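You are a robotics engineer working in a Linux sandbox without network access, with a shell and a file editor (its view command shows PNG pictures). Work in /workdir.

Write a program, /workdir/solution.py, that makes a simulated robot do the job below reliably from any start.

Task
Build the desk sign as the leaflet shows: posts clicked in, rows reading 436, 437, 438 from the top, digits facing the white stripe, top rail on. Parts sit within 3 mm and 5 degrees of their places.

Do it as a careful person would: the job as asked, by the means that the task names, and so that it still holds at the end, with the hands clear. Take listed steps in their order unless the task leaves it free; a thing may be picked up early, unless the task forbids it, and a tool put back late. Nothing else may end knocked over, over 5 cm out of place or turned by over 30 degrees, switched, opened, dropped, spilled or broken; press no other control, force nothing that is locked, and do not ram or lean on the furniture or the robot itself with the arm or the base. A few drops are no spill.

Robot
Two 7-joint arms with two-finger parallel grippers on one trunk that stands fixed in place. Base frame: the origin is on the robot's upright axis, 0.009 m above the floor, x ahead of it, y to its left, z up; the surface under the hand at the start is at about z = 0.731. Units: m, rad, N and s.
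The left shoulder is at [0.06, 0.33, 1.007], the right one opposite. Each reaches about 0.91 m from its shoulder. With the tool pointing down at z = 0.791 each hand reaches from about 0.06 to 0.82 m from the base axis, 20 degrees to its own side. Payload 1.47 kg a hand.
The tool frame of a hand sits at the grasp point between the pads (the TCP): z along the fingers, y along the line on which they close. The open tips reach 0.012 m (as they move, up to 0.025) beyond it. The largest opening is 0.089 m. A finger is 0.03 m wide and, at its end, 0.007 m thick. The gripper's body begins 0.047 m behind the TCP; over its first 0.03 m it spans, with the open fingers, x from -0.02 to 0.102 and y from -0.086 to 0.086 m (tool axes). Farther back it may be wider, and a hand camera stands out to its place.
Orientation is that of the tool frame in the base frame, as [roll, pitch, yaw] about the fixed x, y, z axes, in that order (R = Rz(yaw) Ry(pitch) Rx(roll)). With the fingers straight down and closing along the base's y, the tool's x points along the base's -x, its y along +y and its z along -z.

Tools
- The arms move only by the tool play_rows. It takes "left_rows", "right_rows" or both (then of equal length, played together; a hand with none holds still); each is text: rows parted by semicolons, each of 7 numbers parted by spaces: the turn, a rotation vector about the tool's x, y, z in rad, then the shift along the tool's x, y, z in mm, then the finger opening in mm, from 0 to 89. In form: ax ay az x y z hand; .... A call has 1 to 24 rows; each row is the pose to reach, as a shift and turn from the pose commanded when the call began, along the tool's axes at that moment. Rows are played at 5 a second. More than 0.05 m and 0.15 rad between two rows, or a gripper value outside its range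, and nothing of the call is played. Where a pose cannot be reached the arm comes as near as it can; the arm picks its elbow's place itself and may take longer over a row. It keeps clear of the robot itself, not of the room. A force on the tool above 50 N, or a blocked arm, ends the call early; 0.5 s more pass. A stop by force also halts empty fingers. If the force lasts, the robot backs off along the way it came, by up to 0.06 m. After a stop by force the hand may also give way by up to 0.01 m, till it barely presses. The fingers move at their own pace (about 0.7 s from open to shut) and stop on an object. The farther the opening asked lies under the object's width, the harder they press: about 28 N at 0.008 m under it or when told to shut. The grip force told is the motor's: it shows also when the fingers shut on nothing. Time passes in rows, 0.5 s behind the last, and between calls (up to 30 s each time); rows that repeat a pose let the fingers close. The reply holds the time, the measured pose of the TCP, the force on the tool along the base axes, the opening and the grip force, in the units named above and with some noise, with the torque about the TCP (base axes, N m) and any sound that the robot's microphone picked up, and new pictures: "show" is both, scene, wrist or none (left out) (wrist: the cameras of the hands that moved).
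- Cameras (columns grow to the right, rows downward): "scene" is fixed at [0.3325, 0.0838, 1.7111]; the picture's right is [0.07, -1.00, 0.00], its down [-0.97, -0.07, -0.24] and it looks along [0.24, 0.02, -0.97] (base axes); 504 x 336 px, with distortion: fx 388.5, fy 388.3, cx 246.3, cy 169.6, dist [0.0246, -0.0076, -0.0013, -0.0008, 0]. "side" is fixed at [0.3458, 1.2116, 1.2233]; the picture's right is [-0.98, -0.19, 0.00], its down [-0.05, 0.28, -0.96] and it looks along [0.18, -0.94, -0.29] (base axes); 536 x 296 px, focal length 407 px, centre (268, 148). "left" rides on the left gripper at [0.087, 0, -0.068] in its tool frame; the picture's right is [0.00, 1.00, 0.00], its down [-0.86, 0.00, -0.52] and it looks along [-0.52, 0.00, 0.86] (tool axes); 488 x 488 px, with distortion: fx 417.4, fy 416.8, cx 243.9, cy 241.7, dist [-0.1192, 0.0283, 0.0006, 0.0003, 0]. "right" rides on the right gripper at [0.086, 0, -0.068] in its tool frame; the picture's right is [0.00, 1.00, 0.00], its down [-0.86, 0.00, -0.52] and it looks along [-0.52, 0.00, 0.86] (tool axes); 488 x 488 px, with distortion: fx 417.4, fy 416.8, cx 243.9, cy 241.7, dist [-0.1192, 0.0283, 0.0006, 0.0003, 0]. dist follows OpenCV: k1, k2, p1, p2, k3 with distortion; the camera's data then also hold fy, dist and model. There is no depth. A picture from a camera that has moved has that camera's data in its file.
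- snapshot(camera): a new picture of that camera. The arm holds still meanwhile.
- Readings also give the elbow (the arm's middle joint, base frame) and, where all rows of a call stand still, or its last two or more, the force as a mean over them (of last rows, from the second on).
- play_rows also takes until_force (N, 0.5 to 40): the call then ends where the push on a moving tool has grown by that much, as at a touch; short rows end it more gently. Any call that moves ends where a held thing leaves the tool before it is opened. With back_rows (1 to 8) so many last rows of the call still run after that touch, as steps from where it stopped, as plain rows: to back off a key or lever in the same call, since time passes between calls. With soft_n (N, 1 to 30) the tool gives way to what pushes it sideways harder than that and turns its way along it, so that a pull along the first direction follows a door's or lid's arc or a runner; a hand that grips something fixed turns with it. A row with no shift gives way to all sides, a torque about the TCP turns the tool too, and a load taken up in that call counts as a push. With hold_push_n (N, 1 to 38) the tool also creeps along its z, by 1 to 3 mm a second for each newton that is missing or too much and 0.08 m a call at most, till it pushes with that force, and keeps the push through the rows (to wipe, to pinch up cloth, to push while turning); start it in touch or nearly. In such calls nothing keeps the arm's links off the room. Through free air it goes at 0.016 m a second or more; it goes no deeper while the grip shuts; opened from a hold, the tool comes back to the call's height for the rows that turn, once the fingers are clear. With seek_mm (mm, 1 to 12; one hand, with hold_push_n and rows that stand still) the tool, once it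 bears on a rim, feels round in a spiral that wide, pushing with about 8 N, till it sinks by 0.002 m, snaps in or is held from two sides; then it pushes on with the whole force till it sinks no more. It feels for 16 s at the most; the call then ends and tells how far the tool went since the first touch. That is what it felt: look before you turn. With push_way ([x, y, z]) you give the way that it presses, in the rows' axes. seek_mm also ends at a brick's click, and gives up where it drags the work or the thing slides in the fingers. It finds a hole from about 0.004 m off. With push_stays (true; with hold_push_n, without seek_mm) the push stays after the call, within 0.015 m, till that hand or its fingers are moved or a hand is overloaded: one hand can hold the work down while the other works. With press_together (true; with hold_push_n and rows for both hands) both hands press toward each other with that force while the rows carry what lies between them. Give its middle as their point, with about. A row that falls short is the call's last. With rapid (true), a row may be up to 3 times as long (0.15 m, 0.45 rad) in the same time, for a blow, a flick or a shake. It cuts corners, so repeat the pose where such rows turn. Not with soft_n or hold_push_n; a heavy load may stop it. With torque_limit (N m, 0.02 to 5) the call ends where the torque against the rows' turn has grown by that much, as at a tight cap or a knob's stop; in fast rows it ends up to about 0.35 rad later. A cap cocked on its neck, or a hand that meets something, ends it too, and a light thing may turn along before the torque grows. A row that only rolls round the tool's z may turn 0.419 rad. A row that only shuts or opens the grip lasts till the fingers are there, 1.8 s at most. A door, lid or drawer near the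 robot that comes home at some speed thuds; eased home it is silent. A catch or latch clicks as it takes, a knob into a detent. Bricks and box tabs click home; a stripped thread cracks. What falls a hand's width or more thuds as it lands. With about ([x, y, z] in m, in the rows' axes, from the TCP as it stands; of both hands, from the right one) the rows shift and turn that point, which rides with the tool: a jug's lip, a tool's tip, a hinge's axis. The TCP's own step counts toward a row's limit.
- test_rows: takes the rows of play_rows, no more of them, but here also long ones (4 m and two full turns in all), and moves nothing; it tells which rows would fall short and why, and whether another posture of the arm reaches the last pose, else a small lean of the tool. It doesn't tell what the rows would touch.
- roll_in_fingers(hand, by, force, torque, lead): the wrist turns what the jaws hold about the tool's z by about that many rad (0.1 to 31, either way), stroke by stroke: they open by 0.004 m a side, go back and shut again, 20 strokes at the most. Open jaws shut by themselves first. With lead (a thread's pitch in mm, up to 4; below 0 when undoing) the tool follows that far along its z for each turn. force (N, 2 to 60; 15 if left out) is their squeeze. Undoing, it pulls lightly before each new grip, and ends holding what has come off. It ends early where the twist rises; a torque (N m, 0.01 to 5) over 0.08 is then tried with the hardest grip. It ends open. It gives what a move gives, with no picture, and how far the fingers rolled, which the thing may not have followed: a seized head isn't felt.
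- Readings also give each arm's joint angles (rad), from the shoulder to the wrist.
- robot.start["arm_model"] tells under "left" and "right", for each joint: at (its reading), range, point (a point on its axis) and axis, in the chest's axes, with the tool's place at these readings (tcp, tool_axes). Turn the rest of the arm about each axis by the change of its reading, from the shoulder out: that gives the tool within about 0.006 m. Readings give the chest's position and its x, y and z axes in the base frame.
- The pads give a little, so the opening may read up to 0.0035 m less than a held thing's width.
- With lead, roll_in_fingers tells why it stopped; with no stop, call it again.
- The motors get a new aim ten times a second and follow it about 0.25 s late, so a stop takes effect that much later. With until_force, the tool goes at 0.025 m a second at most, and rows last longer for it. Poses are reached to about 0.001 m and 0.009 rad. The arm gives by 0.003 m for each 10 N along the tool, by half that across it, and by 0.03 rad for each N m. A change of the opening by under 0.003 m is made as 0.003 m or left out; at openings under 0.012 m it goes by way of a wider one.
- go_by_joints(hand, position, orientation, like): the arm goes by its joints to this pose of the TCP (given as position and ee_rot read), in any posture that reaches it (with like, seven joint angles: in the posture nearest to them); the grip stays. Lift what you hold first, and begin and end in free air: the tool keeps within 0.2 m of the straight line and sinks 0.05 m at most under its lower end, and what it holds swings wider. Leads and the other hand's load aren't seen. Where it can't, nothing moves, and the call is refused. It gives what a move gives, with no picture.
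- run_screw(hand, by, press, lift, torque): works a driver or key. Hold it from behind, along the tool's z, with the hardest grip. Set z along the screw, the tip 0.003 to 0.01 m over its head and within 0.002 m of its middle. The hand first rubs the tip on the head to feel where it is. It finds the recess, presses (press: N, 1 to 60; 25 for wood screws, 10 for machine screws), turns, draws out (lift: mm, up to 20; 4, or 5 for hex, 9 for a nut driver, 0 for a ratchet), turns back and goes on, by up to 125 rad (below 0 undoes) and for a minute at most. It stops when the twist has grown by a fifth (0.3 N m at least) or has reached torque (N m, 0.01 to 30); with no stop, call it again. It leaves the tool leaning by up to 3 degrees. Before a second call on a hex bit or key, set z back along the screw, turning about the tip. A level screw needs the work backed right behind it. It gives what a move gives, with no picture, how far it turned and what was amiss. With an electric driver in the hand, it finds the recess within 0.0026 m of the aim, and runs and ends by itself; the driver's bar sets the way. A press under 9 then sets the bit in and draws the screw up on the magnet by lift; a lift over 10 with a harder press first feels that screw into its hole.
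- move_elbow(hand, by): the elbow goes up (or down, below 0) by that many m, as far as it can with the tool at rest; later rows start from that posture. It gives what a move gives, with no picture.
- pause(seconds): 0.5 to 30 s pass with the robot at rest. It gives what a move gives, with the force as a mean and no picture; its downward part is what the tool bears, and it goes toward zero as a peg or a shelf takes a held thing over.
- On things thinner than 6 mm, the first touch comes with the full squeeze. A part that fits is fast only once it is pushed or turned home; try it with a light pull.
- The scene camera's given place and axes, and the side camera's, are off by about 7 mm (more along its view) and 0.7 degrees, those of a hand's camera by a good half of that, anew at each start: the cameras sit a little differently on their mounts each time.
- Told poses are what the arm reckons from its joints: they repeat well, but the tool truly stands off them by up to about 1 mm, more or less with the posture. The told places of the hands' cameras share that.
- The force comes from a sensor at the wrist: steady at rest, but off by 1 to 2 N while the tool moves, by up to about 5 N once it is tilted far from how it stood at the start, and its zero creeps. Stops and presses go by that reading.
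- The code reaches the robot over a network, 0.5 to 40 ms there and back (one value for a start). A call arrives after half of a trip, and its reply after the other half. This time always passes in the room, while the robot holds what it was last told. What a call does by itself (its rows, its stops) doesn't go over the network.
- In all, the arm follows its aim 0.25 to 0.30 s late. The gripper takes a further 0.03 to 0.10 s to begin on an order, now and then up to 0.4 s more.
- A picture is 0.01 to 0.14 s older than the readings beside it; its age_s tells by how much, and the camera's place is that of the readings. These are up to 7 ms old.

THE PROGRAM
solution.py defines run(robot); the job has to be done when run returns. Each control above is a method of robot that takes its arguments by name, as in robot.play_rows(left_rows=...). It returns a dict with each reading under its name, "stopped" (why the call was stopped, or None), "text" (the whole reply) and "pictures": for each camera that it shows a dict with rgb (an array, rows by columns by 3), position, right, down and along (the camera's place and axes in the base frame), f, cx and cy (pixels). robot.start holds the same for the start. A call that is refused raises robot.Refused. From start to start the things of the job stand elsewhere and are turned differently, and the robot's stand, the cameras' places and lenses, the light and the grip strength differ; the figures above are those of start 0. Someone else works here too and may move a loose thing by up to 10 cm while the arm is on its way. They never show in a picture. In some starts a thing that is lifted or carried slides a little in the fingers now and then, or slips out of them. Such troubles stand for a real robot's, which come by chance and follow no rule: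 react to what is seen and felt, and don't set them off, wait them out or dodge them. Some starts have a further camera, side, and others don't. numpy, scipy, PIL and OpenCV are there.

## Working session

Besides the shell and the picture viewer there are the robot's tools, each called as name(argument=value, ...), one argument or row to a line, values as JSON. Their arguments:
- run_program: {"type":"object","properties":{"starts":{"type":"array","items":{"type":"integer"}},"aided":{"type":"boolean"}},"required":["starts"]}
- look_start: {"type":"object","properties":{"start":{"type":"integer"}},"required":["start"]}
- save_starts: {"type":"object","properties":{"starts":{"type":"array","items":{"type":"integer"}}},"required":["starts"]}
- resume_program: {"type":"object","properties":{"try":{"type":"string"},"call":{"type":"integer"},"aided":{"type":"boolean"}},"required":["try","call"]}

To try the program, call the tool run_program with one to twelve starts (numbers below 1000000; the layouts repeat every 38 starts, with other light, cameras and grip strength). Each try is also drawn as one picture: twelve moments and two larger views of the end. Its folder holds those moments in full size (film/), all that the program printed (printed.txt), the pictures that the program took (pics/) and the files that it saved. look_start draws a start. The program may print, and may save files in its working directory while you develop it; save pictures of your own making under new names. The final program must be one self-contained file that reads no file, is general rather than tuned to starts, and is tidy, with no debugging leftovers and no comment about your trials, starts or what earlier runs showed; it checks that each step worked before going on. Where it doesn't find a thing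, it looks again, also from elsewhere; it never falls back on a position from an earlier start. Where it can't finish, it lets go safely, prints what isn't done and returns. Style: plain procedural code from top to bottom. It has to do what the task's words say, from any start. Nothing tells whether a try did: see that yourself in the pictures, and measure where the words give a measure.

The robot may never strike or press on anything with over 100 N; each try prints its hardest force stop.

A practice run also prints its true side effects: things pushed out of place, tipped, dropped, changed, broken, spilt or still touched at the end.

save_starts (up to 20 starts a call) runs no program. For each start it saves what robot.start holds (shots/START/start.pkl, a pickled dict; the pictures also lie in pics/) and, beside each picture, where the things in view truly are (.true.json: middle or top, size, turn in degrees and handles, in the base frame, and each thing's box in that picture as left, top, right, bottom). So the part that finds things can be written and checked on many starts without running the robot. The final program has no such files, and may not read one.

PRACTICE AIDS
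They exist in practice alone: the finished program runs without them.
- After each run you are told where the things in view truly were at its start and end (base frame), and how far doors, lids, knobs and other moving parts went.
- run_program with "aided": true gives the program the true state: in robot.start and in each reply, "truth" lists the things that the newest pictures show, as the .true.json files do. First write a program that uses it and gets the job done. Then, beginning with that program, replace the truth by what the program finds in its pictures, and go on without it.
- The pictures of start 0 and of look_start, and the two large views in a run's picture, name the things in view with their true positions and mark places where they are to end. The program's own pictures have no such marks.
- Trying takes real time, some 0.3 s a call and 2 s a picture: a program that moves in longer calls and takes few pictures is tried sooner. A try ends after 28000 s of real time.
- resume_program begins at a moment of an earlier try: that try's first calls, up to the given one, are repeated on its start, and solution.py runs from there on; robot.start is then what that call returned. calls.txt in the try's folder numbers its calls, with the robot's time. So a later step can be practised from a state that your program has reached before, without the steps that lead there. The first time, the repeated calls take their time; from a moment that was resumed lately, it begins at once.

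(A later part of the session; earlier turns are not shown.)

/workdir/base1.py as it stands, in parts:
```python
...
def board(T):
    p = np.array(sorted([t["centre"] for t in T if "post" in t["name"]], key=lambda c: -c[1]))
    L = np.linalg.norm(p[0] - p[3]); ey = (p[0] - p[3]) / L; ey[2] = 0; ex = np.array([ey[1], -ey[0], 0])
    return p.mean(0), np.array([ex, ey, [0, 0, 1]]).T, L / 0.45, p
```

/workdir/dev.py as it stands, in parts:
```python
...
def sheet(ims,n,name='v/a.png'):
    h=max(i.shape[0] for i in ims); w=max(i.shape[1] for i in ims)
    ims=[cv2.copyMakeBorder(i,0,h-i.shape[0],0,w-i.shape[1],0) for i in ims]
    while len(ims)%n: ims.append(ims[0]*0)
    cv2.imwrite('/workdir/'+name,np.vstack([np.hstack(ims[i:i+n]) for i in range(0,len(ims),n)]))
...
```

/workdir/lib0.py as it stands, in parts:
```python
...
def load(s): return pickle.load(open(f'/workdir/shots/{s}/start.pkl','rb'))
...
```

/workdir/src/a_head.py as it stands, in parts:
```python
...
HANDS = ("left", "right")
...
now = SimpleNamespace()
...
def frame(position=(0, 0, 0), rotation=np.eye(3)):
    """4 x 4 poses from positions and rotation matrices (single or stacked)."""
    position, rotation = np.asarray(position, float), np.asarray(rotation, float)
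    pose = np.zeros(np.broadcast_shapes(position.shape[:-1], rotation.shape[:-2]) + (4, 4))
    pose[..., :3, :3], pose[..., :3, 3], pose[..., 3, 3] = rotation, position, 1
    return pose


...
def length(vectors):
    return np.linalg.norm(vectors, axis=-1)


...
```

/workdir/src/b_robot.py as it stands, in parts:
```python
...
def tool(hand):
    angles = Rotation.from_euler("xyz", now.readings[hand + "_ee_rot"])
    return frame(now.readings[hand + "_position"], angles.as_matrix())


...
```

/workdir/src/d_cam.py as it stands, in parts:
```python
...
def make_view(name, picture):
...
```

```bash
cd /workdir && cat src/f_search.py src/g_find.py dev.py exp_survey.py
```

```text
# ---------------------------------------------------------------- searching pictures for a shape

def sight_lines(view):
    """Base-frame directions of every second pixel."""
    height, width = view.image.shape[:2]
    pixels = np.mgrid[:height:2, :width:2][::-1].transpose(1, 2, 0).astype(float)
    matrix = np.array([[view.focal[0], 0, view.centre[0]], [0, view.focal[1], view.centre[1]], [0, 0, 1]])
    flat = cv2.undistortPoints(pixels.reshape(-1, 1, 2), matrix, np.array(view.lens, float))[:, 0]
    return (unit(np.c_[flat, np.ones(len(flat))]) @ view.pose[:3, :3].T).reshape(*pixels.shape[:2], 3)


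def render(view, boxes):
    """For every pixel, the distance to the nearest of the boxes and the number of the face that is met."""
    rays, eye = sight_lines(view), view.pose[:3, 3]
    depth, face = np.full(rays.shape[:2], 9.0), np.zeros(rays.shape[:2])
    for k, (pose, half) in enumerate(zip(*boxes)):
        towards = pose[:3, 3] - eye
        cone = np.sqrt(max(0, 1 - (length(half) / length(towards)) ** 2)) or -1
        near = np.nonzero(rays @ unit(towards) > cone)
        local, origin = rays[near] @ pose[:3, :3] + 1e-12, -towards @ pose[:3, :3]
        low, high = (-half - origin) / local, (half - origin) / local
        entries = np.minimum(low, high)
        enter = entries.max(1)
        hit = (enter > 0) & (enter < np.maximum(low, high).min(1)) & (enter < depth[near])
        near = near[0][hit], near[1][hit]
        depth[near], face[near] = enter[hit], 3 * k + 1 + entries.argmax(1)[hit]
    return [cv2.resize(a, view.image.shape[1::-1], interpolation=cv2.INTER_NEAREST).astype(np.float32) for a in (depth, face)]


def edge_field(view):
    """Thin picture edges as vectors: the length is the strength, the angle twice that of the normal."""
    smooth = cv2.GaussianBlur(view.image, (0, 0), 0.7)
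    dx, dy = (cv2.Sobel(smooth, cv2.CV_32F, *order) / 4 for order in ((1, 0), (0, 1)))
    field = np.dstack([(dx * dx - dy * dy).sum(2), 2 * (dx * dy).sum(2)])
    slope, angle = np.sqrt(length(field)), np.arctan2(field[..., 1], field[..., 0]) / 2
    pixels = np.mgrid[:slope.shape[0], :slope.shape[1]][::-1].transpose(1, 2, 0)
    step = np.dstack([np.cos(angle), np.sin(angle)])
    ridge = (slope >= sample(slope, pixels + step)) & (slope > sample(slope, pixels - step))
    contrast = slope / (length(smooth) + 30)
    return (unit(field) * (ridge * contrast ** 2 / (contrast ** 2 + 0.04 ** 2))[..., None]).astype(np.float32)


def likeness(view, kind):
    """From -1 to 1, how well each pixel's colour suits a tile (navy) or the rest (neutral and lighter than the mat)."""
    tone = np.log(cv2.GaussianBlur(view.image, (0, 0), 1.0) + 10)
    light = tone.mean(2) - now.mat_light[view.name]
    tone -= now.white[view.name]
    tone -= tone.mean(2, keepdims=True)
    if kind == "tile":
        navy = ((tone @ NAVY - 0.22) / 0.08).clip(-1, 1).astype(np.float32)
        return np.maximum(navy, cv2.morphologyEx(navy, cv2.MORPH_CLOSE, np.ones((9, 9))) / 2)
    lighter = np.maximum((light - 0.06) / 0.1, np.minimum(-0.3, (light + 0.3) / 0.3))
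    return np.minimum((0.13 - length(tone)) / 0.06, lighter).clip(-1, 1)


def clues(view, part, erase=True):
    """What a search for a part goes by: edges at three blurs, colour, and the depth of known things.

    With erase, the edges of known things and the print on the leaflet are toned down.
    """
    depth, face = render(view, joined([scene_boxes(part, table=False), view.arms]))
    field, colour = edge_field(view), likeness(view, part.kind)
    if erase:
        square = np.ones((7, 7))
        field[cv2.dilate(face, square) != cv2.erode(face, square)] *= 0.25
        for other in now.parts:
            if other.kind == "leaflet" and other.pose is not None:
                field[cv2.dilate(render(view, placed(other.pose, other.shape.boxes))[1], square) > 0] *= 0.3
    layers = [np.dstack([cv2.GaussianBlur(field, (0, 0), blur) * 2.5 * blur, cv2.GaussianBlur(colour, (0, 0), blur / 2), depth])
              .astype(np.float32) for blur in (5, 2.5, 1.2)]
    return SimpleNamespace(view=view, layers=layers)


def score(shape, poses, evidence, level, count=60):
    """How well a shape at each of the poses suits the pictures; about 1 at best."""
    if len(poses) > 4000:
        return np.concatenate([score(shape, chunk, evidence, level, count) for chunk in np.array_split(poses, len(poses) // 2000)])
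    edges = shape.hull[np.linspace(0, len(shape.hull) - 1, min(count, len(shape.hull))).astype(int)].astype(np.float32)
    poses, (total, looks) = poses.astype(np.float32), np.zeros((2, len(poses)))
    points, ahead = apply(poses, edges[:, 0]), apply(poses, edges[:, 0] + np.float32(MM) * edges[:, 1])
    core = apply(poses, shape.core[:count // 4].astype(np.float32))
    for clue in evidence:
        view, eye = clue.view, clue.view.pose[:3, 3]
        local_eye = ((eye - poses[:, :3, 3])[:, None] @ poses[:, :3, :3])[:, 0]
        rim = np.multiply(*(local_eye @ edges[:, k].T - (edges[:, k] * edges[:, 0]).sum(1) for k in (2, 3))) < 0
        pixels, distance = project(view, points), length(points - eye)
        dx, dy = np.moveaxis(project(view, ahead) - pixels, -1, 0)
        values, size = sample(clue.layers[level], pixels), dx * dx + dy * dy + 1e-9
        agree = ((values[..., 0] * (dy * dy - dx * dx) - 2 * values[..., 1] * dx * dy) / size).clip(-0.2, 0.9)
        weight = rim * np.sqrt(size) * distance
        shown = inside(view, pixels) & (distance < values[..., 3] + 0.004)
        total += (weight * shown * (agree - 0.2)).sum(1) / (weight.sum(1) + 1e-9)
        pixels = project(view, core)
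        values = sample(clue.layers[level], pixels)
        shown = inside(view, pixels) & (length(core - eye) < values[..., 3] + 0.006)
        total += (shape.colour_weights[:count // 4] * values[..., 2] * shown).mean(1)
        looks += shown.mean(1)
    return total / (looks + 1)


def climb(shape, seeds, evidence, wobble, keep=150, first=0):
    """Improves the best seeds by ever smaller random changes; wobble turns six normal numbers into a twist."""
    random = np.random.default_rng(0)
    poses = seeds[np.argsort(-score(shape, seeds, evidence, 0, 56))[:keep]]
    for level, size, count in ((0, 1.0, 90), (1, 0.5, 140), (2, 0.25, 200))[first:]:
        values = score(shape, poses, evidence, level, count)
        for _ in range(8):
            twists = size * random.normal(size=(8, len(poses), 6)) * (random.random((8, len(poses), 6)) < 0.5)
            children = wobble(poses, twists)
            gains = score(shape, children.reshape(-1, 4, 4), evidence, level, count).reshape(8, -1)
            better = gains.max(0) > values
            poses[better], values[better] = children[gains.argmax(0), np.arange(len(poses))][better], gains.max(0)[better]
        order = np.argsort(-values)[:max(6, len(poses) // 3)]
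        poses, values = poses[order], values[order]
    return poses, values


def about_own_axes(shift, angle, centre=(0, 0, 0)):
    """A wobble for climb, of these mm and degrees along and about the shape's own axes."""
    sizes = np.r_[np.broadcast_to(shift, 3) * MM, np.radians(np.broadcast_to(angle, 3))]
    return lambda poses, twists: poses @ nudged(frame(centre), twists * sizes) @ frame(np.negative(centre))


def edge_seeds(shape, evidence, count):
    """Poses of a part that put one of its long edges on an unexplained picture edge and its lowest point on the work."""
    random, seeds = np.random.default_rng(1), []
    for clue in evidence:
        view, layer = clue.view, clue.layers[1][::2, ::2]
        rays, eye = sight_lines(view), view.pose[:3, 3]
        ground = apply(np.linalg.inv(now.board), eye + rays * ((now.board[2, 3] - eye[2]) / np.minimum(rays[..., 2:], -0.1))) / MM
        on_work = (np.abs(ground[..., 0] + 60) < 260) & (np.abs(ground[..., 1]) < 460)
        known = layer[..., 3] * -rays[..., 2] < eye[2] - now.board[2, 3] - 0.004
        colour = cv2.dilate(np.ascontiguousarray(layer[..., 2]), np.ones((5, 5))).clip(0.1, 1)
        interest = (length(layer[..., :2]).clip(0, 0.8) ** 4 * colour ** 2 * on_work * np.where(known, 0.05, 1)).ravel().astype(float) + 1e-12
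        index = random.choice(interest.size, count // len(evidence), p=interest / interest.sum())
        ray, field, n = rays.reshape(-1, 3)[index], layer.reshape(-1, 4)[index], len(index)
        angle = np.arctan2(field[:, 1], field[:, 0]) / 2
        plane = unit(np.cross(ray, np.c_[-np.sin(angle), np.cos(angle), np.zeros(n)] @ view.pose[:3, :3].T))
        level = unit(np.cross(plane, Z))
        pitch = random.normal(size=(n, 1)) * random.choice([0.02, 0.2, 0.8], (n, 1))
        along = (level * np.cos(pitch) + np.cross(plane, level) * np.sin(pitch)) * random.choice([-1, 1], (n, 1))
        flat = unit(np.cross(along, Z))
        roll = random.integers(4, size=(n, 1)) * np.pi / 2 + random.normal(size=(n, 1)) * random.choice([0.02, 0.5], (n, 1))
        normal = flat * np.cos(roll) + np.cross(along, flat) * np.sin(roll)
        edge_ = shape.hull[random.integers(len(shape.hull), size=n)]
        rotation = np.stack([along, normal, np.cross(along, normal)], -1) @ np.stack([edge_[:, 1], edge_[:, 2], np.cross(edge_[:, 1], edge_[:, 2])], 1)
        above = ((edge_[:, 0] * rotation[:, 2]).sum(1) - (rotation[:, 2] @ shape.hull[::3, 0].T).min(1))
        support = now.board[2, 3] + now.scale * MM * random.choice([TABLE, MAT, MAT, -12, 0], n)
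        point = eye + ray * ((support + above - eye[2]) / np.minimum(ray[:, 2], -0.1))[:, None]
        seeds.append(frame(point - (rotation @ edge_[:, 0, :, None])[..., 0], rotation))
    return np.concatenate(seeds)


def distinct(shape, poses, count):
    """The first poses that differ from one another by more than the shape's own symmetry."""
    kept = []
    for pose in poses:
        twists = difference(pose @ shape.same, np.array(kept)[:, None]) if kept else np.ones((1, 6))
        if (length(twists * [1, 1, 1, 0.03, 0.03, 0.03]) > 0.004).all():
            kept.append(pose)
    return np.array(kept[:count])


def best_fit(part, candidates, views):
    """Fits the part from each candidate pose: (merit, share of its outline that was found, pose), the best first."""
    results, before = [], part.pose
    for candidate in candidates:
        part.pose = candidate
        result = fit(views, [(part, candidate, spread(5, 8))], 2.5)
        sunk = -clearance(placed(result.poses[0], part.shape.boxes), scene_boxes(part))[0]
        results.append((result.gains[0] / len(views) - 5000 * max(0, sunk - 0.002), result.shares[0], result.poses[0]))
    part.pose = before
    return sorted(results, key=lambda result: -result[0])


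def search(part, views, seeds=None):
    """Likely poses of a part that may lie anywhere on the work or near the seeds, as best_fit gives them."""
    evidence, shape = [clues(view, part) for view in views], part.shape
    wobble = about_own_axes(*shape.wobble, shape.middle)
    seeds = edge_seeds(shape, evidence, 60000) if seeds is None else seeds
    candidates = []
    for pose in distinct(shape, climb(shape, seeds, evidence, wobble, 240)[0], 2):
        candidates += [climb(shape, np.array([variant] * 6), evidence, wobble, first=1)[0][0] for variant in pose @ shape.alike]
    return best_fit(part, distinct(shape, candidates, 8), views)


# ---------------------------------------------------------------- finding the work

def foot_picture(pitch, scale):
    """The brightness pattern of the foot's top: dark, with the white stripe and the four sockets."""
    x, y = np.mgrid[36:-36:-pitch / 4, 108:-108:-pitch / 4] / scale - pitch / 8
    picture = np.where((np.abs(x) < 29) & (np.abs(y) < 95), 0, 0.15)
    picture[(np.abs(x + 22.3) < 3.2) & (np.abs(y) < 88)] = 1
    picture[(np.abs(x) < 6) & (np.abs(np.abs(np.abs(y) - 50) - 25) < 5)] = -0.6
    return cv2.resize(picture.astype(np.float32), None, fx=0.25, fy=0.25, interpolation=cv2.INTER_AREA)


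def spot_foot(view):
    """The best match of the foot in one picture: how good it is (up to 1), its pose and its scale, at a guessed height."""
    pitch, best = 2.0, (-1, None, None)
    grid = np.mgrid[330:-330:-pitch, 450:-450:-pitch].transpose(1, 2, 0) * MM
    tone = np.log(view.image.mean(2) + 25)
    detail = lambda image: cv2.GaussianBlur(image, (0, 0), 0.8) - cv2.GaussianBlur(image, (0, 0), 5)
    templates = {scale: detail(foot_picture(pitch, scale)) for scale in np.arange(0.86, 1.17, 0.04)}
    for yaw in np.arange(-36, 37, 1.5):
        plane = frame([0.62, 0.05, now.table + 0.03]) @ turn(Z, yaw)
        pixels = project(view, apply(plane, np.dstack([grid, 0 * grid[..., 0]])))
        from_above = (detail(sample(tone, pixels)) * inside(view, pixels)).astype(np.float32)
        energy = cv2.boxFilter(from_above ** 2, -1, templates[0.86].shape[::-1], anchor=(0, 0), normalize=False)
        for scale, template in templates.items():
            match = cv2.matchTemplate(from_above, template, cv2.TM_CCORR)
            match /= np.sqrt((template ** 2).sum() * (energy[:match.shape[0], :match.shape[1]] + 3))
            _, value, _, (column, row) = cv2.minMaxLoc(match)
            if value > best[0]:
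                best = value, plane @ frame([*(grid[row, column] + (pitch / 2 - np.array([36, 108])) * MM), 0]), scale
    return best


def guess_board(views):
    """Sets the board where the sight lines to the foot meet, and shifts each view's camera to agree with that."""
    eyes = np.array([view.pose[:3, 3] for view in views])
    spots = np.array([view.spot[1] for view in views])
    rays = unit(spots[:, :3, 3] - eyes)
    across = np.eye(3) - rays[:, :, None] * rays[:, None]
    weights = length(spots[:, :3, 3] - eyes)[:, None, None] ** -2
    level = 0.3 * np.outer(Z, Z)
    centre = np.linalg.solve((weights * across).sum(0) + level, (weights * across @ eyes[..., None]).sum(0)[:, 0] + level @ spots[0, :3, 3])
    now.board = frame(centre, Rotation.from_matrix(spots[:, :3, :3]).mean().as_matrix())
    now.scale = np.median([view.spot[2] for view in views] * (eyes[:, 2] - centre[2]) / (eyes[:, 2] - spots[:, 2, 3]))
    for view, shift in zip(views, (across @ (centre - eyes)[..., None])[..., 0]):
        view.pose = frame(shift) @ view.pose


def note_colours(name, views):
    """The stripe gives a camera's white, the mat its measure of brightness."""
    stripe = [(-22.3, y, 0) for y in range(-80, 81, 4)]
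    mat = list(itertools.product(range(-150, -40, 10), range(-100, 101, 10), [MAT]))
    tones = [[], []]
    for view in views:
        for found, points in zip(tones, (stripe, mat)):
            pixels = project(view, apply(now.board, np.array(points) * MM * now.scale))
            found.extend(np.log(sample(view.image, pixels[None])[0] + 10)[inside(view, pixels) & (view.name == name)])
    now.white[name], now.mat_light[name] = np.percentile(tones[0], 70, axis=0), np.median(np.mean(tones[1], 1))


def find_leaflet(leaflet, views):
    """The leaflet leans back behind the board; its lower edge on the table gives its place."""
    leaflet.pose = None
    grid = np.array(list(itertools.product(range(50, 260, 4), range(-160, 161, 40), range(-30, 31, 2))))
    seeds = on_board(0, 0, TABLE + 1) @ frame(np.c_[grid[:, :2] * MM, np.zeros(len(grid))]) @ turn(Z, grid[:, 2]) @ turn(Y, 30)
    wobble = lambda poses, twists: nudged(poses, twists * [0.003, 0.02, 0, 0, 0, 0.015])
    poses, values = climb(leaflet.shape, seeds, [clues(view, leaflet, erase=False) for view in views], wobble, 40)
    if values[0] > 0.1:
        leaflet.pose = poses[0]
    return values[0]


import glob,pickle,time,sys
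for f in sorted(glob.glob('/workdir/src/[a-y]_*.py')): exec(compile(open(f).read(),f,'exec'))
np.set_printoptions(precision=2,suppress=True,linewidth=200)
def new_part(kind,pose,**k):
    class P(SimpleNamespace):
        __eq__=object.__eq__; __hash__=object.__hash__
    return P(kind=kind,shape=now.shapes[kind],pose=pose,seated=False,**k)
def load_survey(d):
    D=pickle.load(open(d+'/shots.pkl','rb'))
    now.robot=SimpleNamespace(start=D['start']); now.readings=D['start']; now.held=None
    now.mount={h:np.eye(4) for h in HANDS}; now.camera=D['camera']; now.board=D['board'].copy(); now.scale=D['scale']; now.table=now.board[2,3]-0.032*now.scale
    V=[]
    for s in D['shots']:
        v=SimpleNamespace(**s); v.image=cv2.GaussianBlur(v.rgb.astype(np.float32),(0,0),0.6); V.append(v)
    return D,V
def nominal_parts():
    build_shapes()
    now.parts=[new_part('post',on_board(x,y,HOLDER_DEPTH)) for x,y in HOLDERS]+[new_part('tile',on_board(x,y,MAT+20)) for x,y in SLOTS if (x,y)!=(-128,-258)]
def overlay(view,bodies,zoom=2,crop=None,occl=True):
    im=cv2.resize((255*(view.image.clip(0,255)/255.)**0.7).astype(np.uint8)[...,::-1],None,fx=zoom,fy=zoom,interpolation=cv2.INTER_CUBIC)
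    solids=joined([placed(p,s.boxes) for s,p in bodies])
    for shape,pose in bodies:
        pts,px,n,t,u=outline(view,shape.edges,pose)
        if occl: u&=~(hidden(view.pose[:3,3],pts,solids,-0.0003)|hidden(view.pose[:3,3],pts,view.arms,0.001))
        if not u.any(): continue
        off,st=find_edges(view,px[u],n[u],t[u],0.8)
        for p,o,s_ in zip(px[u],off,st):
            cv2.circle(im,tuple(np.round(((p+0.5)*zoom-0.5)*16).astype(int)),int(16*max(1,zoom/3)),(0,255,0) if abs(o)<1.3 and s_>0.4 else (0,0,255),-1,cv2.LINE_AA,4)
    if crop is not None: im=im[crop[1]*zoom:crop[3]*zoom,crop[0]*zoom:crop[2]*zoom]
    return im[::-1,::-1].copy() if view.name in HANDS else im
def sheet(ims,n,name='v/a.png'):
    h=max(i.shape[0] for i in ims); w=max(i.shape[1] for i in ims)
    ims=[cv2.copyMakeBorder(i,0,h-i.shape[0],0,w-i.shape[1],0) for i in ims]
    while len(ims)%n: ims.append(ims[0]*0)
    cv2.imwrite('/workdir/'+name,np.vstack([np.hstack(ims[i:i+n]) for i in range(0,len(ims),n)]))
def all_bodies(): return [(now.shapes['board'],now.board)]+[(p.shape,p.pose) for p in now.parts if p.pose is not None]
def stripe_white(v):
    px=project(v,apply(now.board,np.array([[-22.3,y,0] for y in range(-80,81,4)])*MM*now.scale)); px=px[inside(v,px)]
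    return np.percentile(sample(v.image,px[None])[0],70,axis=0) if len(px)>10 else None
def set_board(r):
    now.board,now.scale,now.mount=r.board,r.scale,r.mounts; now.table=now.board[2,3]-0.032*now.scale; nominal_parts()
def prep(d):
    D,V=load_survey(d); nominal_parts()
    for v in V: align(v,now.board)
    for k in range(2): r=fit(V,start=2.5,calibrate=True); set_board(r)
    now.white={}
    for v in V: note_white(v)
    return D,V,r
def prep(d,verbose=False):
    D,V=load_survey(d); now.table=0.731
    C=[v for v in V if v.tag in('scene','first','cal1','cal2','cal3')]
    for v in C: v.spot=spot_foot(v)
    if verbose: print([round(v.spot[0],2) for v in C])
    guess_board(C); nominal_parts()
    if verbose: print('guess',difference(now.board,D['board'])*1000,now.scale,D['scale'])
    r=fit(C,start=4,calibrate=True); set_board(r)
    for v in V:
        if not hasattr(v,'spot'): v.pose=v.told@now.mount[v.name]
    r=fit(V,start=3,calibrate=True); set_board(r)
    now.white={}; now.mat_light={}
    for n in('scene',)+HANDS: note_colours(n,V)
    return D,V,r
import pickle
FIX = [(-165,45,-300,300,-32,-22),(-29,29,-95,95,-22,0),(-135,-45,110,290,-22,20),(-135,-45,-290,-110,-22,20),(8,28,150,240,-22,125),(8,28,-240,-150,-22,125),(110,200,-300,300,-32,260),(-900,900,-900,900,-200,-32)]
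def scene_boxes(skip=None):
    return placed(now.board, blocks(FIX, now.scale))
def run(robot):
    np.set_printoptions(precision=2,suppress=True,linewidth=200)
    now.robot, now.readings, now.held, now.clicked = robot, robot.start, None, False
    now.gap = {h: OPEN for h in HANDS}; now.mount = {h: np.eye(4) for h in HANDS}
    now.camera = {h: np.linalg.inv(tool(h)) @ camera_pose(robot.start["pictures"][h]) for h in HANDS}
    now.table = 0.731
    T = robot.start["truth"]
    for h in HANDS:
        if not go_home(h): print("refused", h)
    shots = []
    def keep(v, tag):
        d = dict(vars(v)); del d["colours"]; d["tag"] = tag; d["tool"] = {h: tool(h) for h in HANDS}; d["q"] = {h: joints(h) for h in HANDS}
        shots.append(d)
    r = robot.snapshot(camera="scene"); keep(make_view("scene", r["pictures"]["scene"]), "scene")
    T = list({(t["name"], tuple(t["centre"])): t for t in T + r["truth"]}.values())
    p = np.array(sorted([t["centre"] for t in T if "post" in t["name"]], key=lambda c: -c[1]))
    L = length(p[0] - p[3]); ey = (p[0] - p[3]) / L; ey[2] = 0
    now.scale = L / 0.45
    now.board = frame(p.mean(0), np.array([np.cross(ey, Z), ey, Z]).T) @ frame(np.array([-0.018, 0, -0.0502]) * now.scale)
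    at = lambda *v: apply(now.board, np.array(v) * MM * now.scale)
    worst = 0
    for h in HANDS:
        s = SIDE[h]
        for tag, tgt, b, sl, d in (("first", np.array([0.62, 0.1 + 0.05 * s, 0.75]), 20 * s, 25, 0.46), ("wide", at(-90, 130 * s, -20), 60 * s, 25, 0.40),
                                   ("digits", at(-85, 200 * s, 0), 0, 52, 0.25), ("cal1", at(-20, 30 * s, 0), 35 * s, 50, 0.25),
                                   ("cal2", at(-20, 0, 0), -60 * s, 30, 0.24), ("cal3", at(-10, 60 * s, 0), 120 * s, 15, 0.27)):
            try:
                keep(vantage(h, tgt, b, sl, d), tag)
                q = postures(h, tool(h)[None])[0][0]
                worst = max(worst, np.abs(q - joints(h)).max())
                shots[-1]["qik"] = q
            except Trouble as e:
                print(h, tag, e)
        park(h)
    print("worst", round(worst, 2), "t", now.readings["t"])
    pickle.dump(dict(shots=shots, truth=T, board=now.board, scale=now.scale, start={k: v for k, v in robot.start.items() if k != "pictures"}, camera=now.camera), open("shots.pkl", "wb"))
```

View /workdir/start0/pics/000_scene.png

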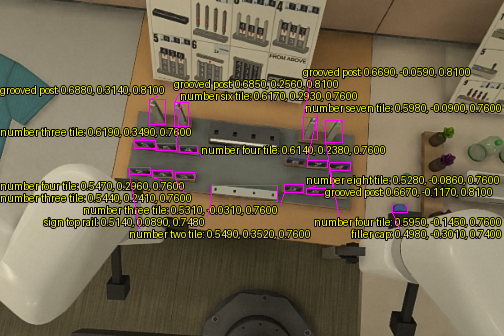

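```bash
cd /workdir && cat t3.py t5.py show2.py base1.py; ls runs/009_start38 runs/009_start38/pics | head -50; cat shots/0/pics/*scene.true.json | head -c 3000
```

```text
exec(open('dev.py').read())
from scipy.optimize import least_squares
P=dict(fx=29,fy=95,sx0=-25.5,sx1=-20,sy=87,hx=5.7,hy=4.7,mx0=-166,mx1=44,my=297,mz=-22,rx0=-128,rx1=-55,rw=9,ry0=114,ry1=286,rz=-14,ox=18,ow=13,oy0=148,oy1=242,oz=-8,
       tz=18,tw=21.8,tt=3,pw=7,px=8,pin=3.6,pz=113.7,hx0=18)
keys=list(P)
def model(p):
    E=[mark_edges(p['sx0'],p['sx1'],-p['sy'],p['sy'],0,BRIGHT,pitch=3.01)]
    def be(span,tint,corner,top=True,n=12):
        # fixed counts
        global edge
        return box_edges(span,tint,corner,1,top)
    E+= [box_edges((-p['fx'],p['fx'],-p['fy'],p['fy'],-22,0),DARK,7,6,True),box_edges((p['mx0'],p['mx1'],-p['my'],p['my'],-32,p['mz']),GREEN,5,12,True)]
    E+=[mark_edges(-p['hx'],p['hx'],y-p['hy'],y+p['hy'],0,DARK) for y in SOCKETS]
    for s in(1,-1):
        for x in(p['rx0'],p['rx1']):
            E+=[box_edges((x-p['rw'],x+p['rw'],*sorted((s*p['ry0'],s*p['ry1'])),-22,p['rz']),WOOD,3,6,True)]
            for y in(142,200,258):
                if not(s==-1 and y==258 and x<-100): E+=[box_edges((x-p['tt'],x+p['tt'],s*y-p['tw'],s*y+p['tw'],-22,p['tz']),NAVY)]
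        E+=[box_edges((p['ox']-p['ow'],p['ox']+p['ow'],*sorted((s*p['oy0'],s*p['oy1'])),-22,p['oz']),WOOD,3,6,True)]
        for y in(165,225):
            for k in(1,-1): E+=[box_edges((*sorted((p['hx0']+k*p['pin'],p['hx0']+k*p['px'])),s*y-p['pw'],s*y+p['pw'],-9,p['pz']))]
    return np.concatenate(E)
_edge=edge
def edge(start,end,faces,outward,tint,pitch): return _edge(start,end,faces,outward,tint,length(np.subtract(end,start))/10.5)
views=[]
for d in sys.argv[1:]:
    D,V=load_survey(d); V=V[1:]
    for st in(8,):
        nominal_parts(); r=fit(V,start=st,calibrate=True); now.board,now.scale,now.mount=r.board,r.scale,r.mounts
    nominal_parts(); solids=scene_boxes()
    for v in V: v.board,v.scale,v.solids,v.pose0=now.board,now.scale,solids,v.pose.copy(); views.append(v)
for it,sig in enumerate([5,4,3,3,2,2,1.5,1.5,1,1,1,0.8,0.8]):
    E0=model(P); dE=[(model({**P,k:P[k]+0.01})[:,0]-E0[:,0])/0.01 for k in keys]
    n=len(keys); N=np.eye(n)*0.05; b=np.zeros(n); keep=[]; tot=0;cnt=0
    for v in views:
        E=E0.copy(); E[:,0]*=MM*v.scale
        pts,px,nr,t,u=outline(v,E,v.board)
        u&=~(hidden(v.pose[:3,3],pts,v.solids,-0.0015)|hidden(v.pose[:3,3],pts,v.arms,0.001))
        pts,px,nr=pts[u],px[u],nr[u]; off,s=find_edges(v,px,nr,t[u],sig)
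        g=np.stack([((project(v,pts+1e-4*a)-px)*nr).sum(1)/1e-4 for a in np.eye(3)],1)
        A=np.stack([((d[u]*MM*v.scale)@v.board[:3,:3].T*g).sum(1) for d in dE],1)
        B=-np.c_[g,np.cross(pts-v.pose[:3,3],g)]; w=s/(1+(off/sig)**2)**2/sig**2
        pr=spread(1.5,0.3); BB=np.linalg.inv(B.T@(B*w[:,None])+pr); AB=A.T@(B*w[:,None]); bb=B.T@(w*off)+pr@difference(v.pose0,v.pose)
        N+=A.T@(A*w[:,None])-AB@BB@AB.T; b+=A.T@(w*off)-AB@BB@bb; keep.append((BB,AB,bb)); tot+=(s*(abs(off)<0.7)).sum(); cnt+=len(s)
    x=np.linalg.solve(N,b)
    for k,dx in zip(keys,x): P[k]+=dx
    for v,(BB,AB,bb) in zip(views,keep): v.pose=nudged(v.pose,BB@(bb-AB.T@x))
    if it%4==0: print(it,round(tot/cnt,3),{k:round(float(P[k]),2) for k in keys})
print(np.sqrt(np.diag(np.linalg.inv(N))))
pickle.dump([(v.pose,v.board,v.scale) for v in views],open('v/poses.pkl','wb'))
exec(open('dev.py').read())
ims=[]
for d in sys.argv[1:]:
    t=time.time(); D,V,r=prep(d,True); print(round(time.time()-t),r.found[:,0]/r.seen[:,0],difference(r.board,D['board'])*1000,[difference(r.mounts[h],np.eye(4))*1000 for h in HANDS])
    lf=new_part('leaflet',None); now.parts.append(lf); W=[V[i] for i in(0,1,2,7,8)]
    print('leaflet',find_leaflet(lf,W),lf.pose[:3,3]*1000)
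    rail=new_part('rail',None); now.parts.append(rail)
    t=time.time(); res=search(rail,W); print(round(time.time()-t),[(round(float(a)),round(float(b),2),np.round(p[:3,3]*1000,1)) for a,b,p in res],[x['centre'] for x in D['truth'] if 'rail' in x['name']])
    rail.pose=res[0][2]
    c=clues(V[2],rail)
    ims+=[overlay(V[i],all_bodies(),1) for i in (0,2,8)]+[np.dstack([c.layers[2][...,2]*127+128]*3).clip(0,255).astype(np.uint8)[::-1,::-1]]
sheet(ims,4)
import sys,pickle,cv2,numpy as np
D=pickle.load(open(sys.argv[1]+'/shots.pkl','rb')); S=D['shots']
np.set_printoptions(precision=2,suppress=True,linewidth=200)
idx=[int(a) for a in sys.argv[2:]] or range(1,len(S))
ims=[]
for i in idx:
    im=S[i]['rgb'][::-1,::-1,::-1]
    im=cv2.resize((255*(im/255.)**0.75).astype(np.uint8),(400,400),interpolation=cv2.INTER_AREA); cv2.putText(im,f"{i} {S[i]['name']} {S[i]['tag']}",(5,392),0,0.6,(0,255,255),2); ims.append(im)
    if 'qik' in S[i]: print(i,S[i]['q'][S[i]['name']],S[i]['qik'])
n=4
while len(ims)%n: ims.append(ims[0]*0)
cv2.imwrite('v/a.png',np.vstack([np.hstack(ims[i:i+n]) for i in range(0,len(ims),n)]))
import numpy as np, pickle, json
from scipy.spatial.transform import Rotation as Rot
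np.set_printoptions(precision=4, suppress=True, linewidth=200)
Ry = lambda a: Rot.from_euler("y", a, degrees=True).as_matrix()
Rx = lambda a: Rot.from_euler("x", a, degrees=True).as_matrix()
Rz = lambda a: Rot.from_euler("z", a, degrees=True).as_matrix()
DOWN = np.diag([-1., 1., -1.])
S = {}
shots = []
def pose(h):
    r = S["r"]
    return np.array(r[h + "_position"]), Rot.from_euler("xyz", r[h + "_ee_rot"]).as_matrix()
def init(robot):
    S["robot"] = robot; S["r"] = robot.start
    for h in ("left", "right"):
        S[h] = pose(h); S[h + "g"] = 89
def report(h, tag=""):
    p1, R1 = pose(h); r = S["r"]; p, R = S[h]
    extra = [l[:60] for l in r["text"].split("\n") if not l.startswith(("left", "right", "chest", "t:", "stops so"))]
    print(tag, h, "t", r["t"], p1, "err", np.round((p1 - p) * 1000, 1), np.round(1000 * Rot.from_matrix(R1 @ R.T).as_rotvec()), "F", r[h + "_contact_force"], "T", r[h + "_wrist_torque"], "w", r[h + "_gripper_width"], r[h + "_grip_force"], extra)
def move(h, p=None, R=None, g=None, step=0.04, hold=0, quiet=False, **kw):
    p0, R0 = S[h]
    p = p0 if p is None else np.array(p, float); R = R0 if R is None else R
    if g is not None: S[h + "g"] = g
    d = R0.T @ (p - p0); w = Rot.from_matrix(R0.T @ R).as_rotvec()
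    n = int(max(1, np.ceil(np.linalg.norm(d) / step), np.ceil(np.linalg.norm(w) / 0.14)))
    n = min(n, 24 - hold)
    rows = "; ".join(" ".join("%.4f" % v for v in [*(w * min(k, n) / n), *(d * 1000 * min(k, n) / n), S[h + "g"]]) for k in range(1, n + 1 + hold))
    S["r"] = S["robot"].play_rows(**{h + "_rows": rows}, **kw)
    S[h] = (p, R)
    if not quiet or S["r"]["stopped"]: report(h)
    if S["r"]["stopped"] or np.linalg.norm(pose(h)[0] - p) > 0.004 or "hold_push_n" in kw: S[h] = pose(h)
    return S["r"]
def settle(h, n=2):
    tgt = S[h]
    for _ in range(n):
        S[h] = pose(h); move(h, *tgt)
def joints(h, p, R, like=None):
    kw = {} if like is None else {"like": list(like)}
    S["r"] = S["robot"].go_by_joints(hand=h, position=list(p), orientation=list(Rot.from_matrix(R).as_euler("xyz")), **kw)
    S[h] = (np.array(p, float), R); report(h, "J")
def snap(c, tag=""):
    r = S["robot"].snapshot(camera=c)
    shots.append(dict(cam=c, tag=tag, pic=r["pictures"][c], truth=r.get("truth"), r={k: v for k, v in S["r"].items() if k != "pictures"}))
    pickle.dump(shots, open("shots.pkl", "wb"))
    return r
def board(T):
    p = np.array(sorted([t["centre"] for t in T if "post" in t["name"]], key=lambda c: -c[1]))
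    L = np.linalg.norm(p[0] - p[3]); ey = (p[0] - p[3]) / L; ey[2] = 0; ex = np.array([ey[1], -ey[0], 0])
    return p.mean(0), np.array([ex, ey, [0, 0, 1]]).T, L / 0.45, p
runs/009_start38:
calls.txt
film
film.png
pics
printed.txt
shots.pkl
solution.py

runs/009_start38/pics:
077_right.json
077_right.png
138_left.json
138_left.png
142_left.json
142_left.png
148_left.json
148_left.png
150_left.json
150_left.png
154_left.json
154_left.png
161_left.json
161_left.png
166_left.json
166_left.png
167_right.json
167_right.png
169_right.json
169_right.png
172_right.json
172_right.png
178_left.json
178_left.png
183_left.json
183_left.png
184_right.json
184_right.png
187_right.json
187_right.png
190_right.json
190_right.png
{"time_s": 0.0, "things": [{"name": "number four tile", "centre": [0.547, 0.296, 0.76], "size": [0.042, 0.006, 0.038], "yaw": -93.0, "tilt": 0, "foot_top_z": [0.741, 0.779], "box": [152, 170, 172, 177]}, {"name": "number three tile", "centre": [0.619, 0.349, 0.76], "size": [0.042, 0.006, 0.038], "yaw": -93.0, "tilt": 0, "foot_top_z": [0.741, 0.779], "box": [134, 140, 155, 148]}, {"name": "number eight tile", "centre": [0.528, -0.086, 0.76], "size": [0.042, 0.006, 0.038], "yaw": -93.0, "tilt": 0, "foot_top_z": [0.741, 0.779], "box": [306, 188, 325, 194]}, {"name": "number four tile", "centre": [0.614, 0.238, 0.76], "size": [0.042, 0.006, 0.038], "yaw": -93.0, "tilt": 0, "foot_top_z": [0.741, 0.779], "box": [179, 145, 197, 152]}, {"name": "number three tile", "centre": [0.531, -0.031, 0.76], "size": [0.042, 0.006, 0.038], "yaw": -93.0, "tilt": 0, "foot_top_z": [0.741, 0.779], "box": [284, 184, 303, 192]}, {"name": "number seven tile", "centre": [0.598, -0.09, 0.76], "size": [0.042, 0.006, 0.038], "yaw": -93.0, "tilt": 0, "foot_top_z": [0.741, 0.779], "box": [307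, 160, 327, 167]}, {"name": "number four tile", "centre": [0.595, -0.145, 0.76], "size": [0.042, 0.006, 0.038], "yaw": -93.0, "tilt": 0, "foot_top_z": [0.741, 0.779], "box": [329, 162, 350, 170]}, {"name": "number three tile", "centre": [0.544, 0.241, 0.76], "size": [0.042, 0.006, 0.038], "yaw": -93.0, "tilt": 0, "foot_top_z": [0.741, 0.779], "box": [175, 172, 194, 179]}, {"name": "number six tile", "centre": [0.617, 0.293, 0.76], "size": [0.042, 0.006, 0.038], "yaw": -93.0, "tilt": 0, "foot_top_z": [0.741, 0.779], "box": [156, 143, 176, 150]}, {"name": "sign top rail", "centre": [0.514, 0.089, 0.748], "size": [0.165, 0.021, 0.015], "yaw": 88.0, "tilt": 0, "foot_top_z": [0.741, 0.756], "box": [211, 185, 277, 201]}, {"name": "grooved post", "centre": [0.688, 0.314, 0.81], "size": [0.013, 0.015, 0.137], "yaw": -93.0, "tilt": 0, "foot_top_z": [0.742, 0.879], "box": [149, 99, 165, 124]}, {"name": "grooved post", "centre": [0.685, 0.256, 0.81], "size": [0.013, 0.015, 0.137], "yaw": -93.0, "tilt": 0, "foot_top_z": [0.742, 0.879], "box": [174, 102, 188, 126]}, {"name": "grooved post", "centre": [0.669, -0.059, 0.81], "size": [0.013, 0.015, 0.137], "yaw": -93.0, "tilt": 0, "foot_top_z": [0.742, 0.879], "box": [303, 117, 317, 139]}, {"name": "grooved post", "centre": [0.667, -0.117, 0.81], "size": [0.013, 0.015, 0.137], "yaw": -93.0, "tilt": 0, "foot_top_z": [0.742, 0.879], "box": [325, 120, 342, 142]}, {"name": "number two tile", "centre": [0.549, 0.352, 0.76], "size": [0.042, 0.006, 0.038], "yaw": -93.0, "tilt": 0, "foot_top_z": [0.741, 0.779], "box": [129, 167, 150, 174]}, {"name": "filler cap", "centre": [0.498, -0.301, 0.74], "size": [0.032, 0.032, 0.017], "yaw": 87.0, "tilt": 0, "foot_top_z": [0.731, 0.748], "box": [392, 203, 407, 212]}]}
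```

```bash
cd /workdir && cat show.py && python - <<'E'
import pickle
for d in ('003_start0','005_start0','006_start38','009_start38'):
    try:
        S=pickle.load(open('runs/'+d+'/shots.pkl','rb'))
        print(d,[(i,s['cam'],s['tag']) for i,s in enumerate(S)])
    except Exception as e: print(d,e)
E
```

```text
import sys,pickle,cv2,numpy as np
S=pickle.load(open(sys.argv[1]+'/shots.pkl','rb'))
idx=[int(a) for a in sys.argv[2:]] or range(len(S))
ims=[]
for i in idx:
    im=S[i]['pic']['rgb'][...,::-1]
    if S[i]['cam'] in('left','right'): im=im[::-1,::-1]
    im=cv2.resize((255*(im/255.)**0.75).astype(np.uint8),(488,488)); cv2.putText(im,f"{i} {S[i]['tag']}",(5,480),0,0.7,(0,255,255),2); ims.append(im)
n=3 if len(ims)>4 else 2
while len(ims)%n: ims.append(ims[0]*0)
cv2.imwrite('v/a.png',np.vstack([np.hstack(ims[i:i+n]) for i in range(0,len(ims),n)]))
003_start0 'cam'
005_start0 [(0, 'left', 'foot'), (1, 'left', 'foot'), (2, 'left', 'foot'), (3, 'left', 'foot'), (4, 'left', 'foot'), (5, 'left', 'pre'), (6, 'left', 'grip'), (7, 'left', 'lifted'), (8, 'left', 'held'), (9, 'right', 'tenon'), (10, 'right', 'top'), (11, 'right', 'tenon2'), (12, 'left', 'hover'), (13, 'left', 'in'), (14, 'left', 'open'), (15, 'left', 'up')]
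006_start38 [(0, 'left', 'hover'), (1, 'left', 'touch'), (2, 'left', 'in'), (3, 'left', 'up'), (4, 'left', 'hover'), (5, 'left', 'touch'), (6, 'left', 'in'), (7, 'left', 'up'), (8, 'right', 'hover'), (9, 'right', 'touch'), (10, 'right', 'in'), (11, 'right', 'up'), (12, 'right', 'hover'), (13, 'right', 'touch'), (14, 'right', 'in'), (15, 'right', 'up')]
009_start38 [(0, 'left', 'pressed'), (1, 'left', 'edge pre'), (2, 'left', 'edge hover'), (3, 'left', 'edge in'), (4, 'left', 'edge done'), (5, 'left', 'face pre'), (6, 'left', 'face hover'), (7, 'right', 'watch'), (8, 'right', 'face in'), (9, 'right', 'face done'), (10, 'left', 'face pre'), (11, 'left', 'face hover'), (12, 'right', 'watch'), (13, 'right', 'face in'), (14, 'right', 'face done')]
```

```bash
cd /workdir && python show.py runs/005_start0 0 2 9 10 11 15 && cp v/a.png v/b.png && python show.py runs/009_start38 0 5 6 7 11 12
```

```text
(no output)
```

View /workdir/v/b.png

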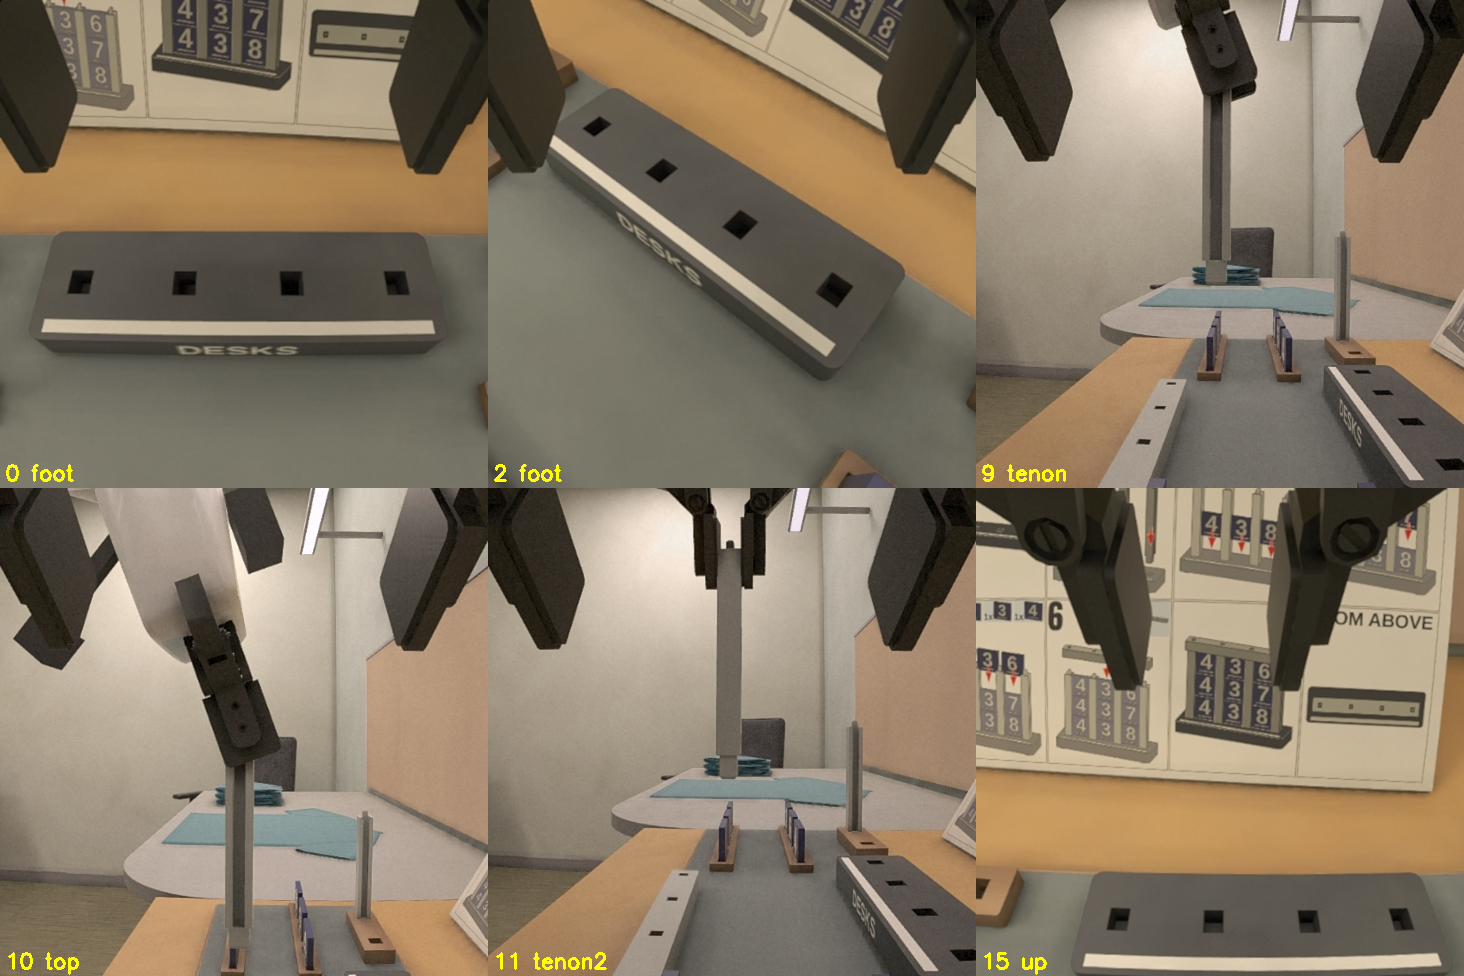

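View /workdir/v/a.png

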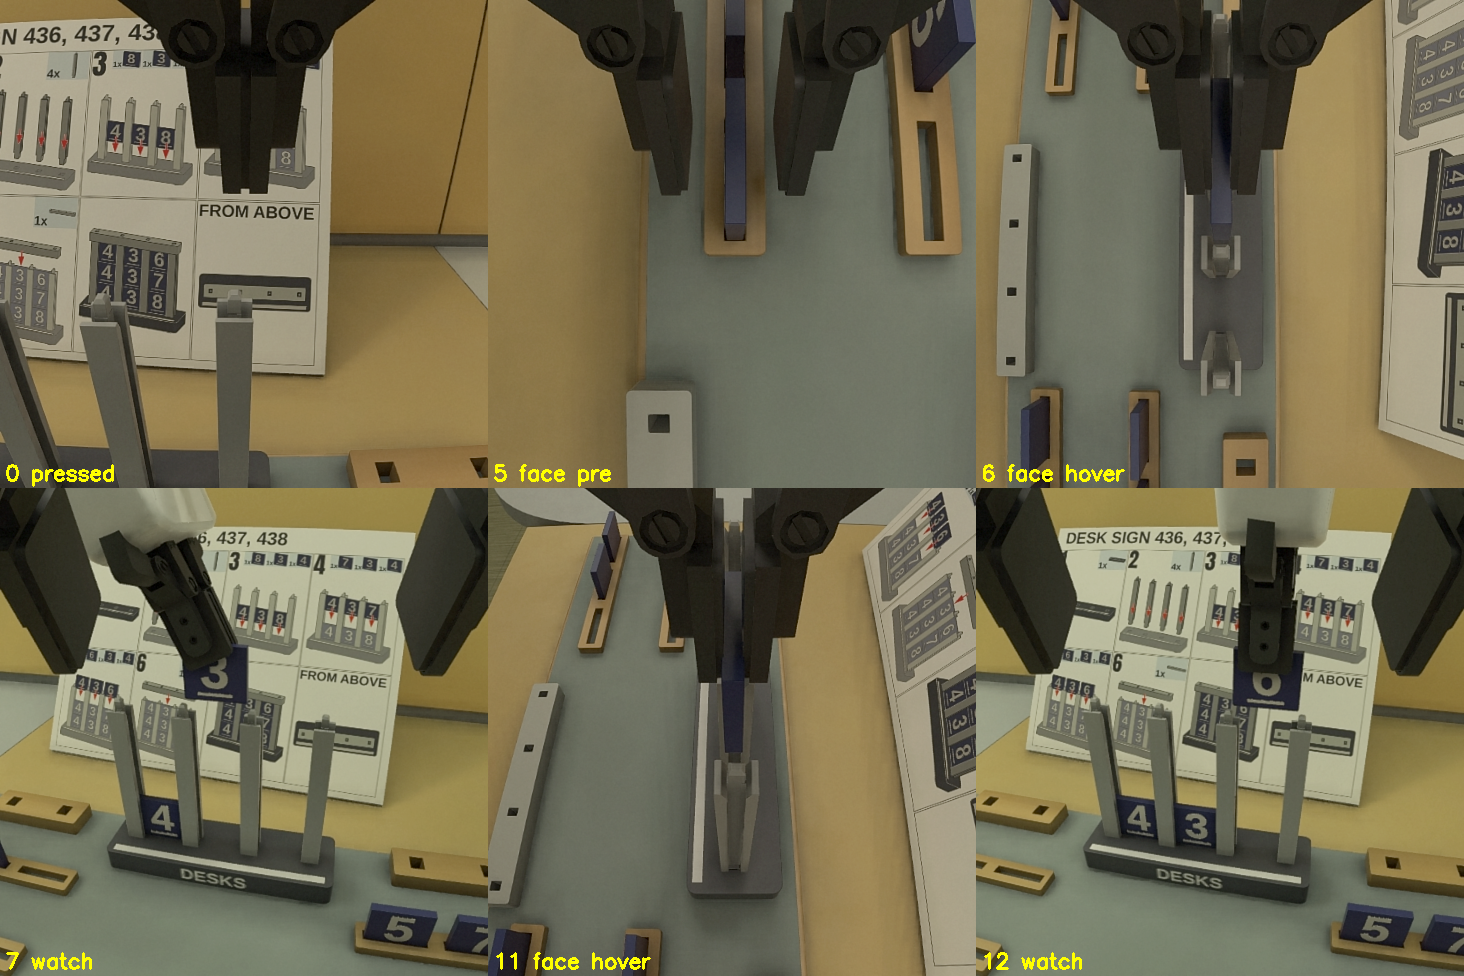

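```bash
cd /workdir && cat > t6.py <<'E'
exec(open('dev.py').read())
def load_old(d,start):
    S=pickle.load(open(d+'/shots.pkl','rb')); st=pickle.load(open('shots/%d/start.pkl'%start,'rb'))
    now.robot=SimpleNamespace(start=st); now.mount={h:np.eye(4) for h in HANDS}; now.held=None
    V=[]
    for s in S:
        now.readings={**st,**s['r']}
        v=make_view(s['cam'],s['pic']); v.tag=s['tag']; v.rgb=s['pic']['rgb']; v.truth=s['truth']; v.tool={h:tool(h) for h in HANDS}; V.append(v)
    return V
if __name__=='__main__':
    V=load_old('runs/009_start38',0)
    T=__import__('json').load(open('shots/0/pics/000_scene.true.json'))['things']
    p=np.array(sorted([t["centre"] for t in T if "post" in t["name"]], key=lambda c: -c[1])); L=length(p[0]-p[3]); ey=(p[0]-p[3])/L
    now.scale=L/.45; now.board=frame(p.mean(0),np.array([np.cross(ey,Z),ey,Z]).T)@frame(np.array([-0.018,0,-0.0502])*now.scale)
    print([t for t in V[7].truth if 'post' in t['name'] or 'rail' in t['name']], now.board[:3,3], now.scale)
    ims=[]
    for i,c in ((6,(200,180,300,280)),(6,(200,320,300,420)),(11,(200,230,300,330)),(0,(185,270,285,370)),(12,(300,200,400,300)),(5,(120,370,220,470))):
        im=V[i].rgb[::-1,::-1,::-1][c[1]:c[3],c[0]:c[2]].astype(float); im=(im-im.min())/(im.max()-im.min())*255
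        ims.append(cv2.resize(im.astype(np.uint8),None,fx=5,fy=5,interpolation=cv2.INTER_CUBIC))
    V=load_old('runs/005_start0',0)
    for i,c in ((9,(190,210,290,310)),(11,(190,210,290,310)),(11,(190,20,290,120))):
        im=V[i].rgb[::-1,::-1,::-1][c[1]:c[3],c[0]:c[2]].astype(float); im=(im-im.min())/(im.max()-im.min())*255
        ims.append(cv2.resize(im.astype(np.uint8),None,fx=5,fy=5,interpolation=cv2.INTER_CUBIC))
    sheet(ims,3)
E
python t6.py
```

```text
[{'name': 'sign top rail', 'centre': [0.514, 0.089, 0.748], 'size': [0.165, 0.021, 0.015], 'yaw': 88.0, 'tilt': 0, 'foot_top_z': [0.741, 0.756]}, {'name': 'grooved post', 'centre': [0.664, 0.171, 0.817], 'size': [0.013, 0.015, 0.137], 'yaw': -93.0, 'tilt': 0, 'foot_top_z': [0.749, 0.885]}, {'name': 'grooved post', 'centre': [0.661, 0.123, 0.817], 'size': [0.013, 0.015, 0.137], 'yaw': -93.0, 'tilt': 0, 'foot_top_z': [0.749, 0.885]}, {'name': 'grooved post', 'centre': [0.659, 0.075, 0.817], 'size': [0.013, 0.015, 0.137], 'yaw': -93.0, 'tilt': 0, 'foot_top_z': [0.749, 0.885]}, {'name': 'grooved post', 'centre': [0.657, 0.027, 0.818], 'size': [0.013, 0.015, 0.137], 'yaw': -93.0, 'tilt': 0, 'foot_top_z': [0.75, 0.887]}] [0.66 0.1  0.76] 0.9589139947788414
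```

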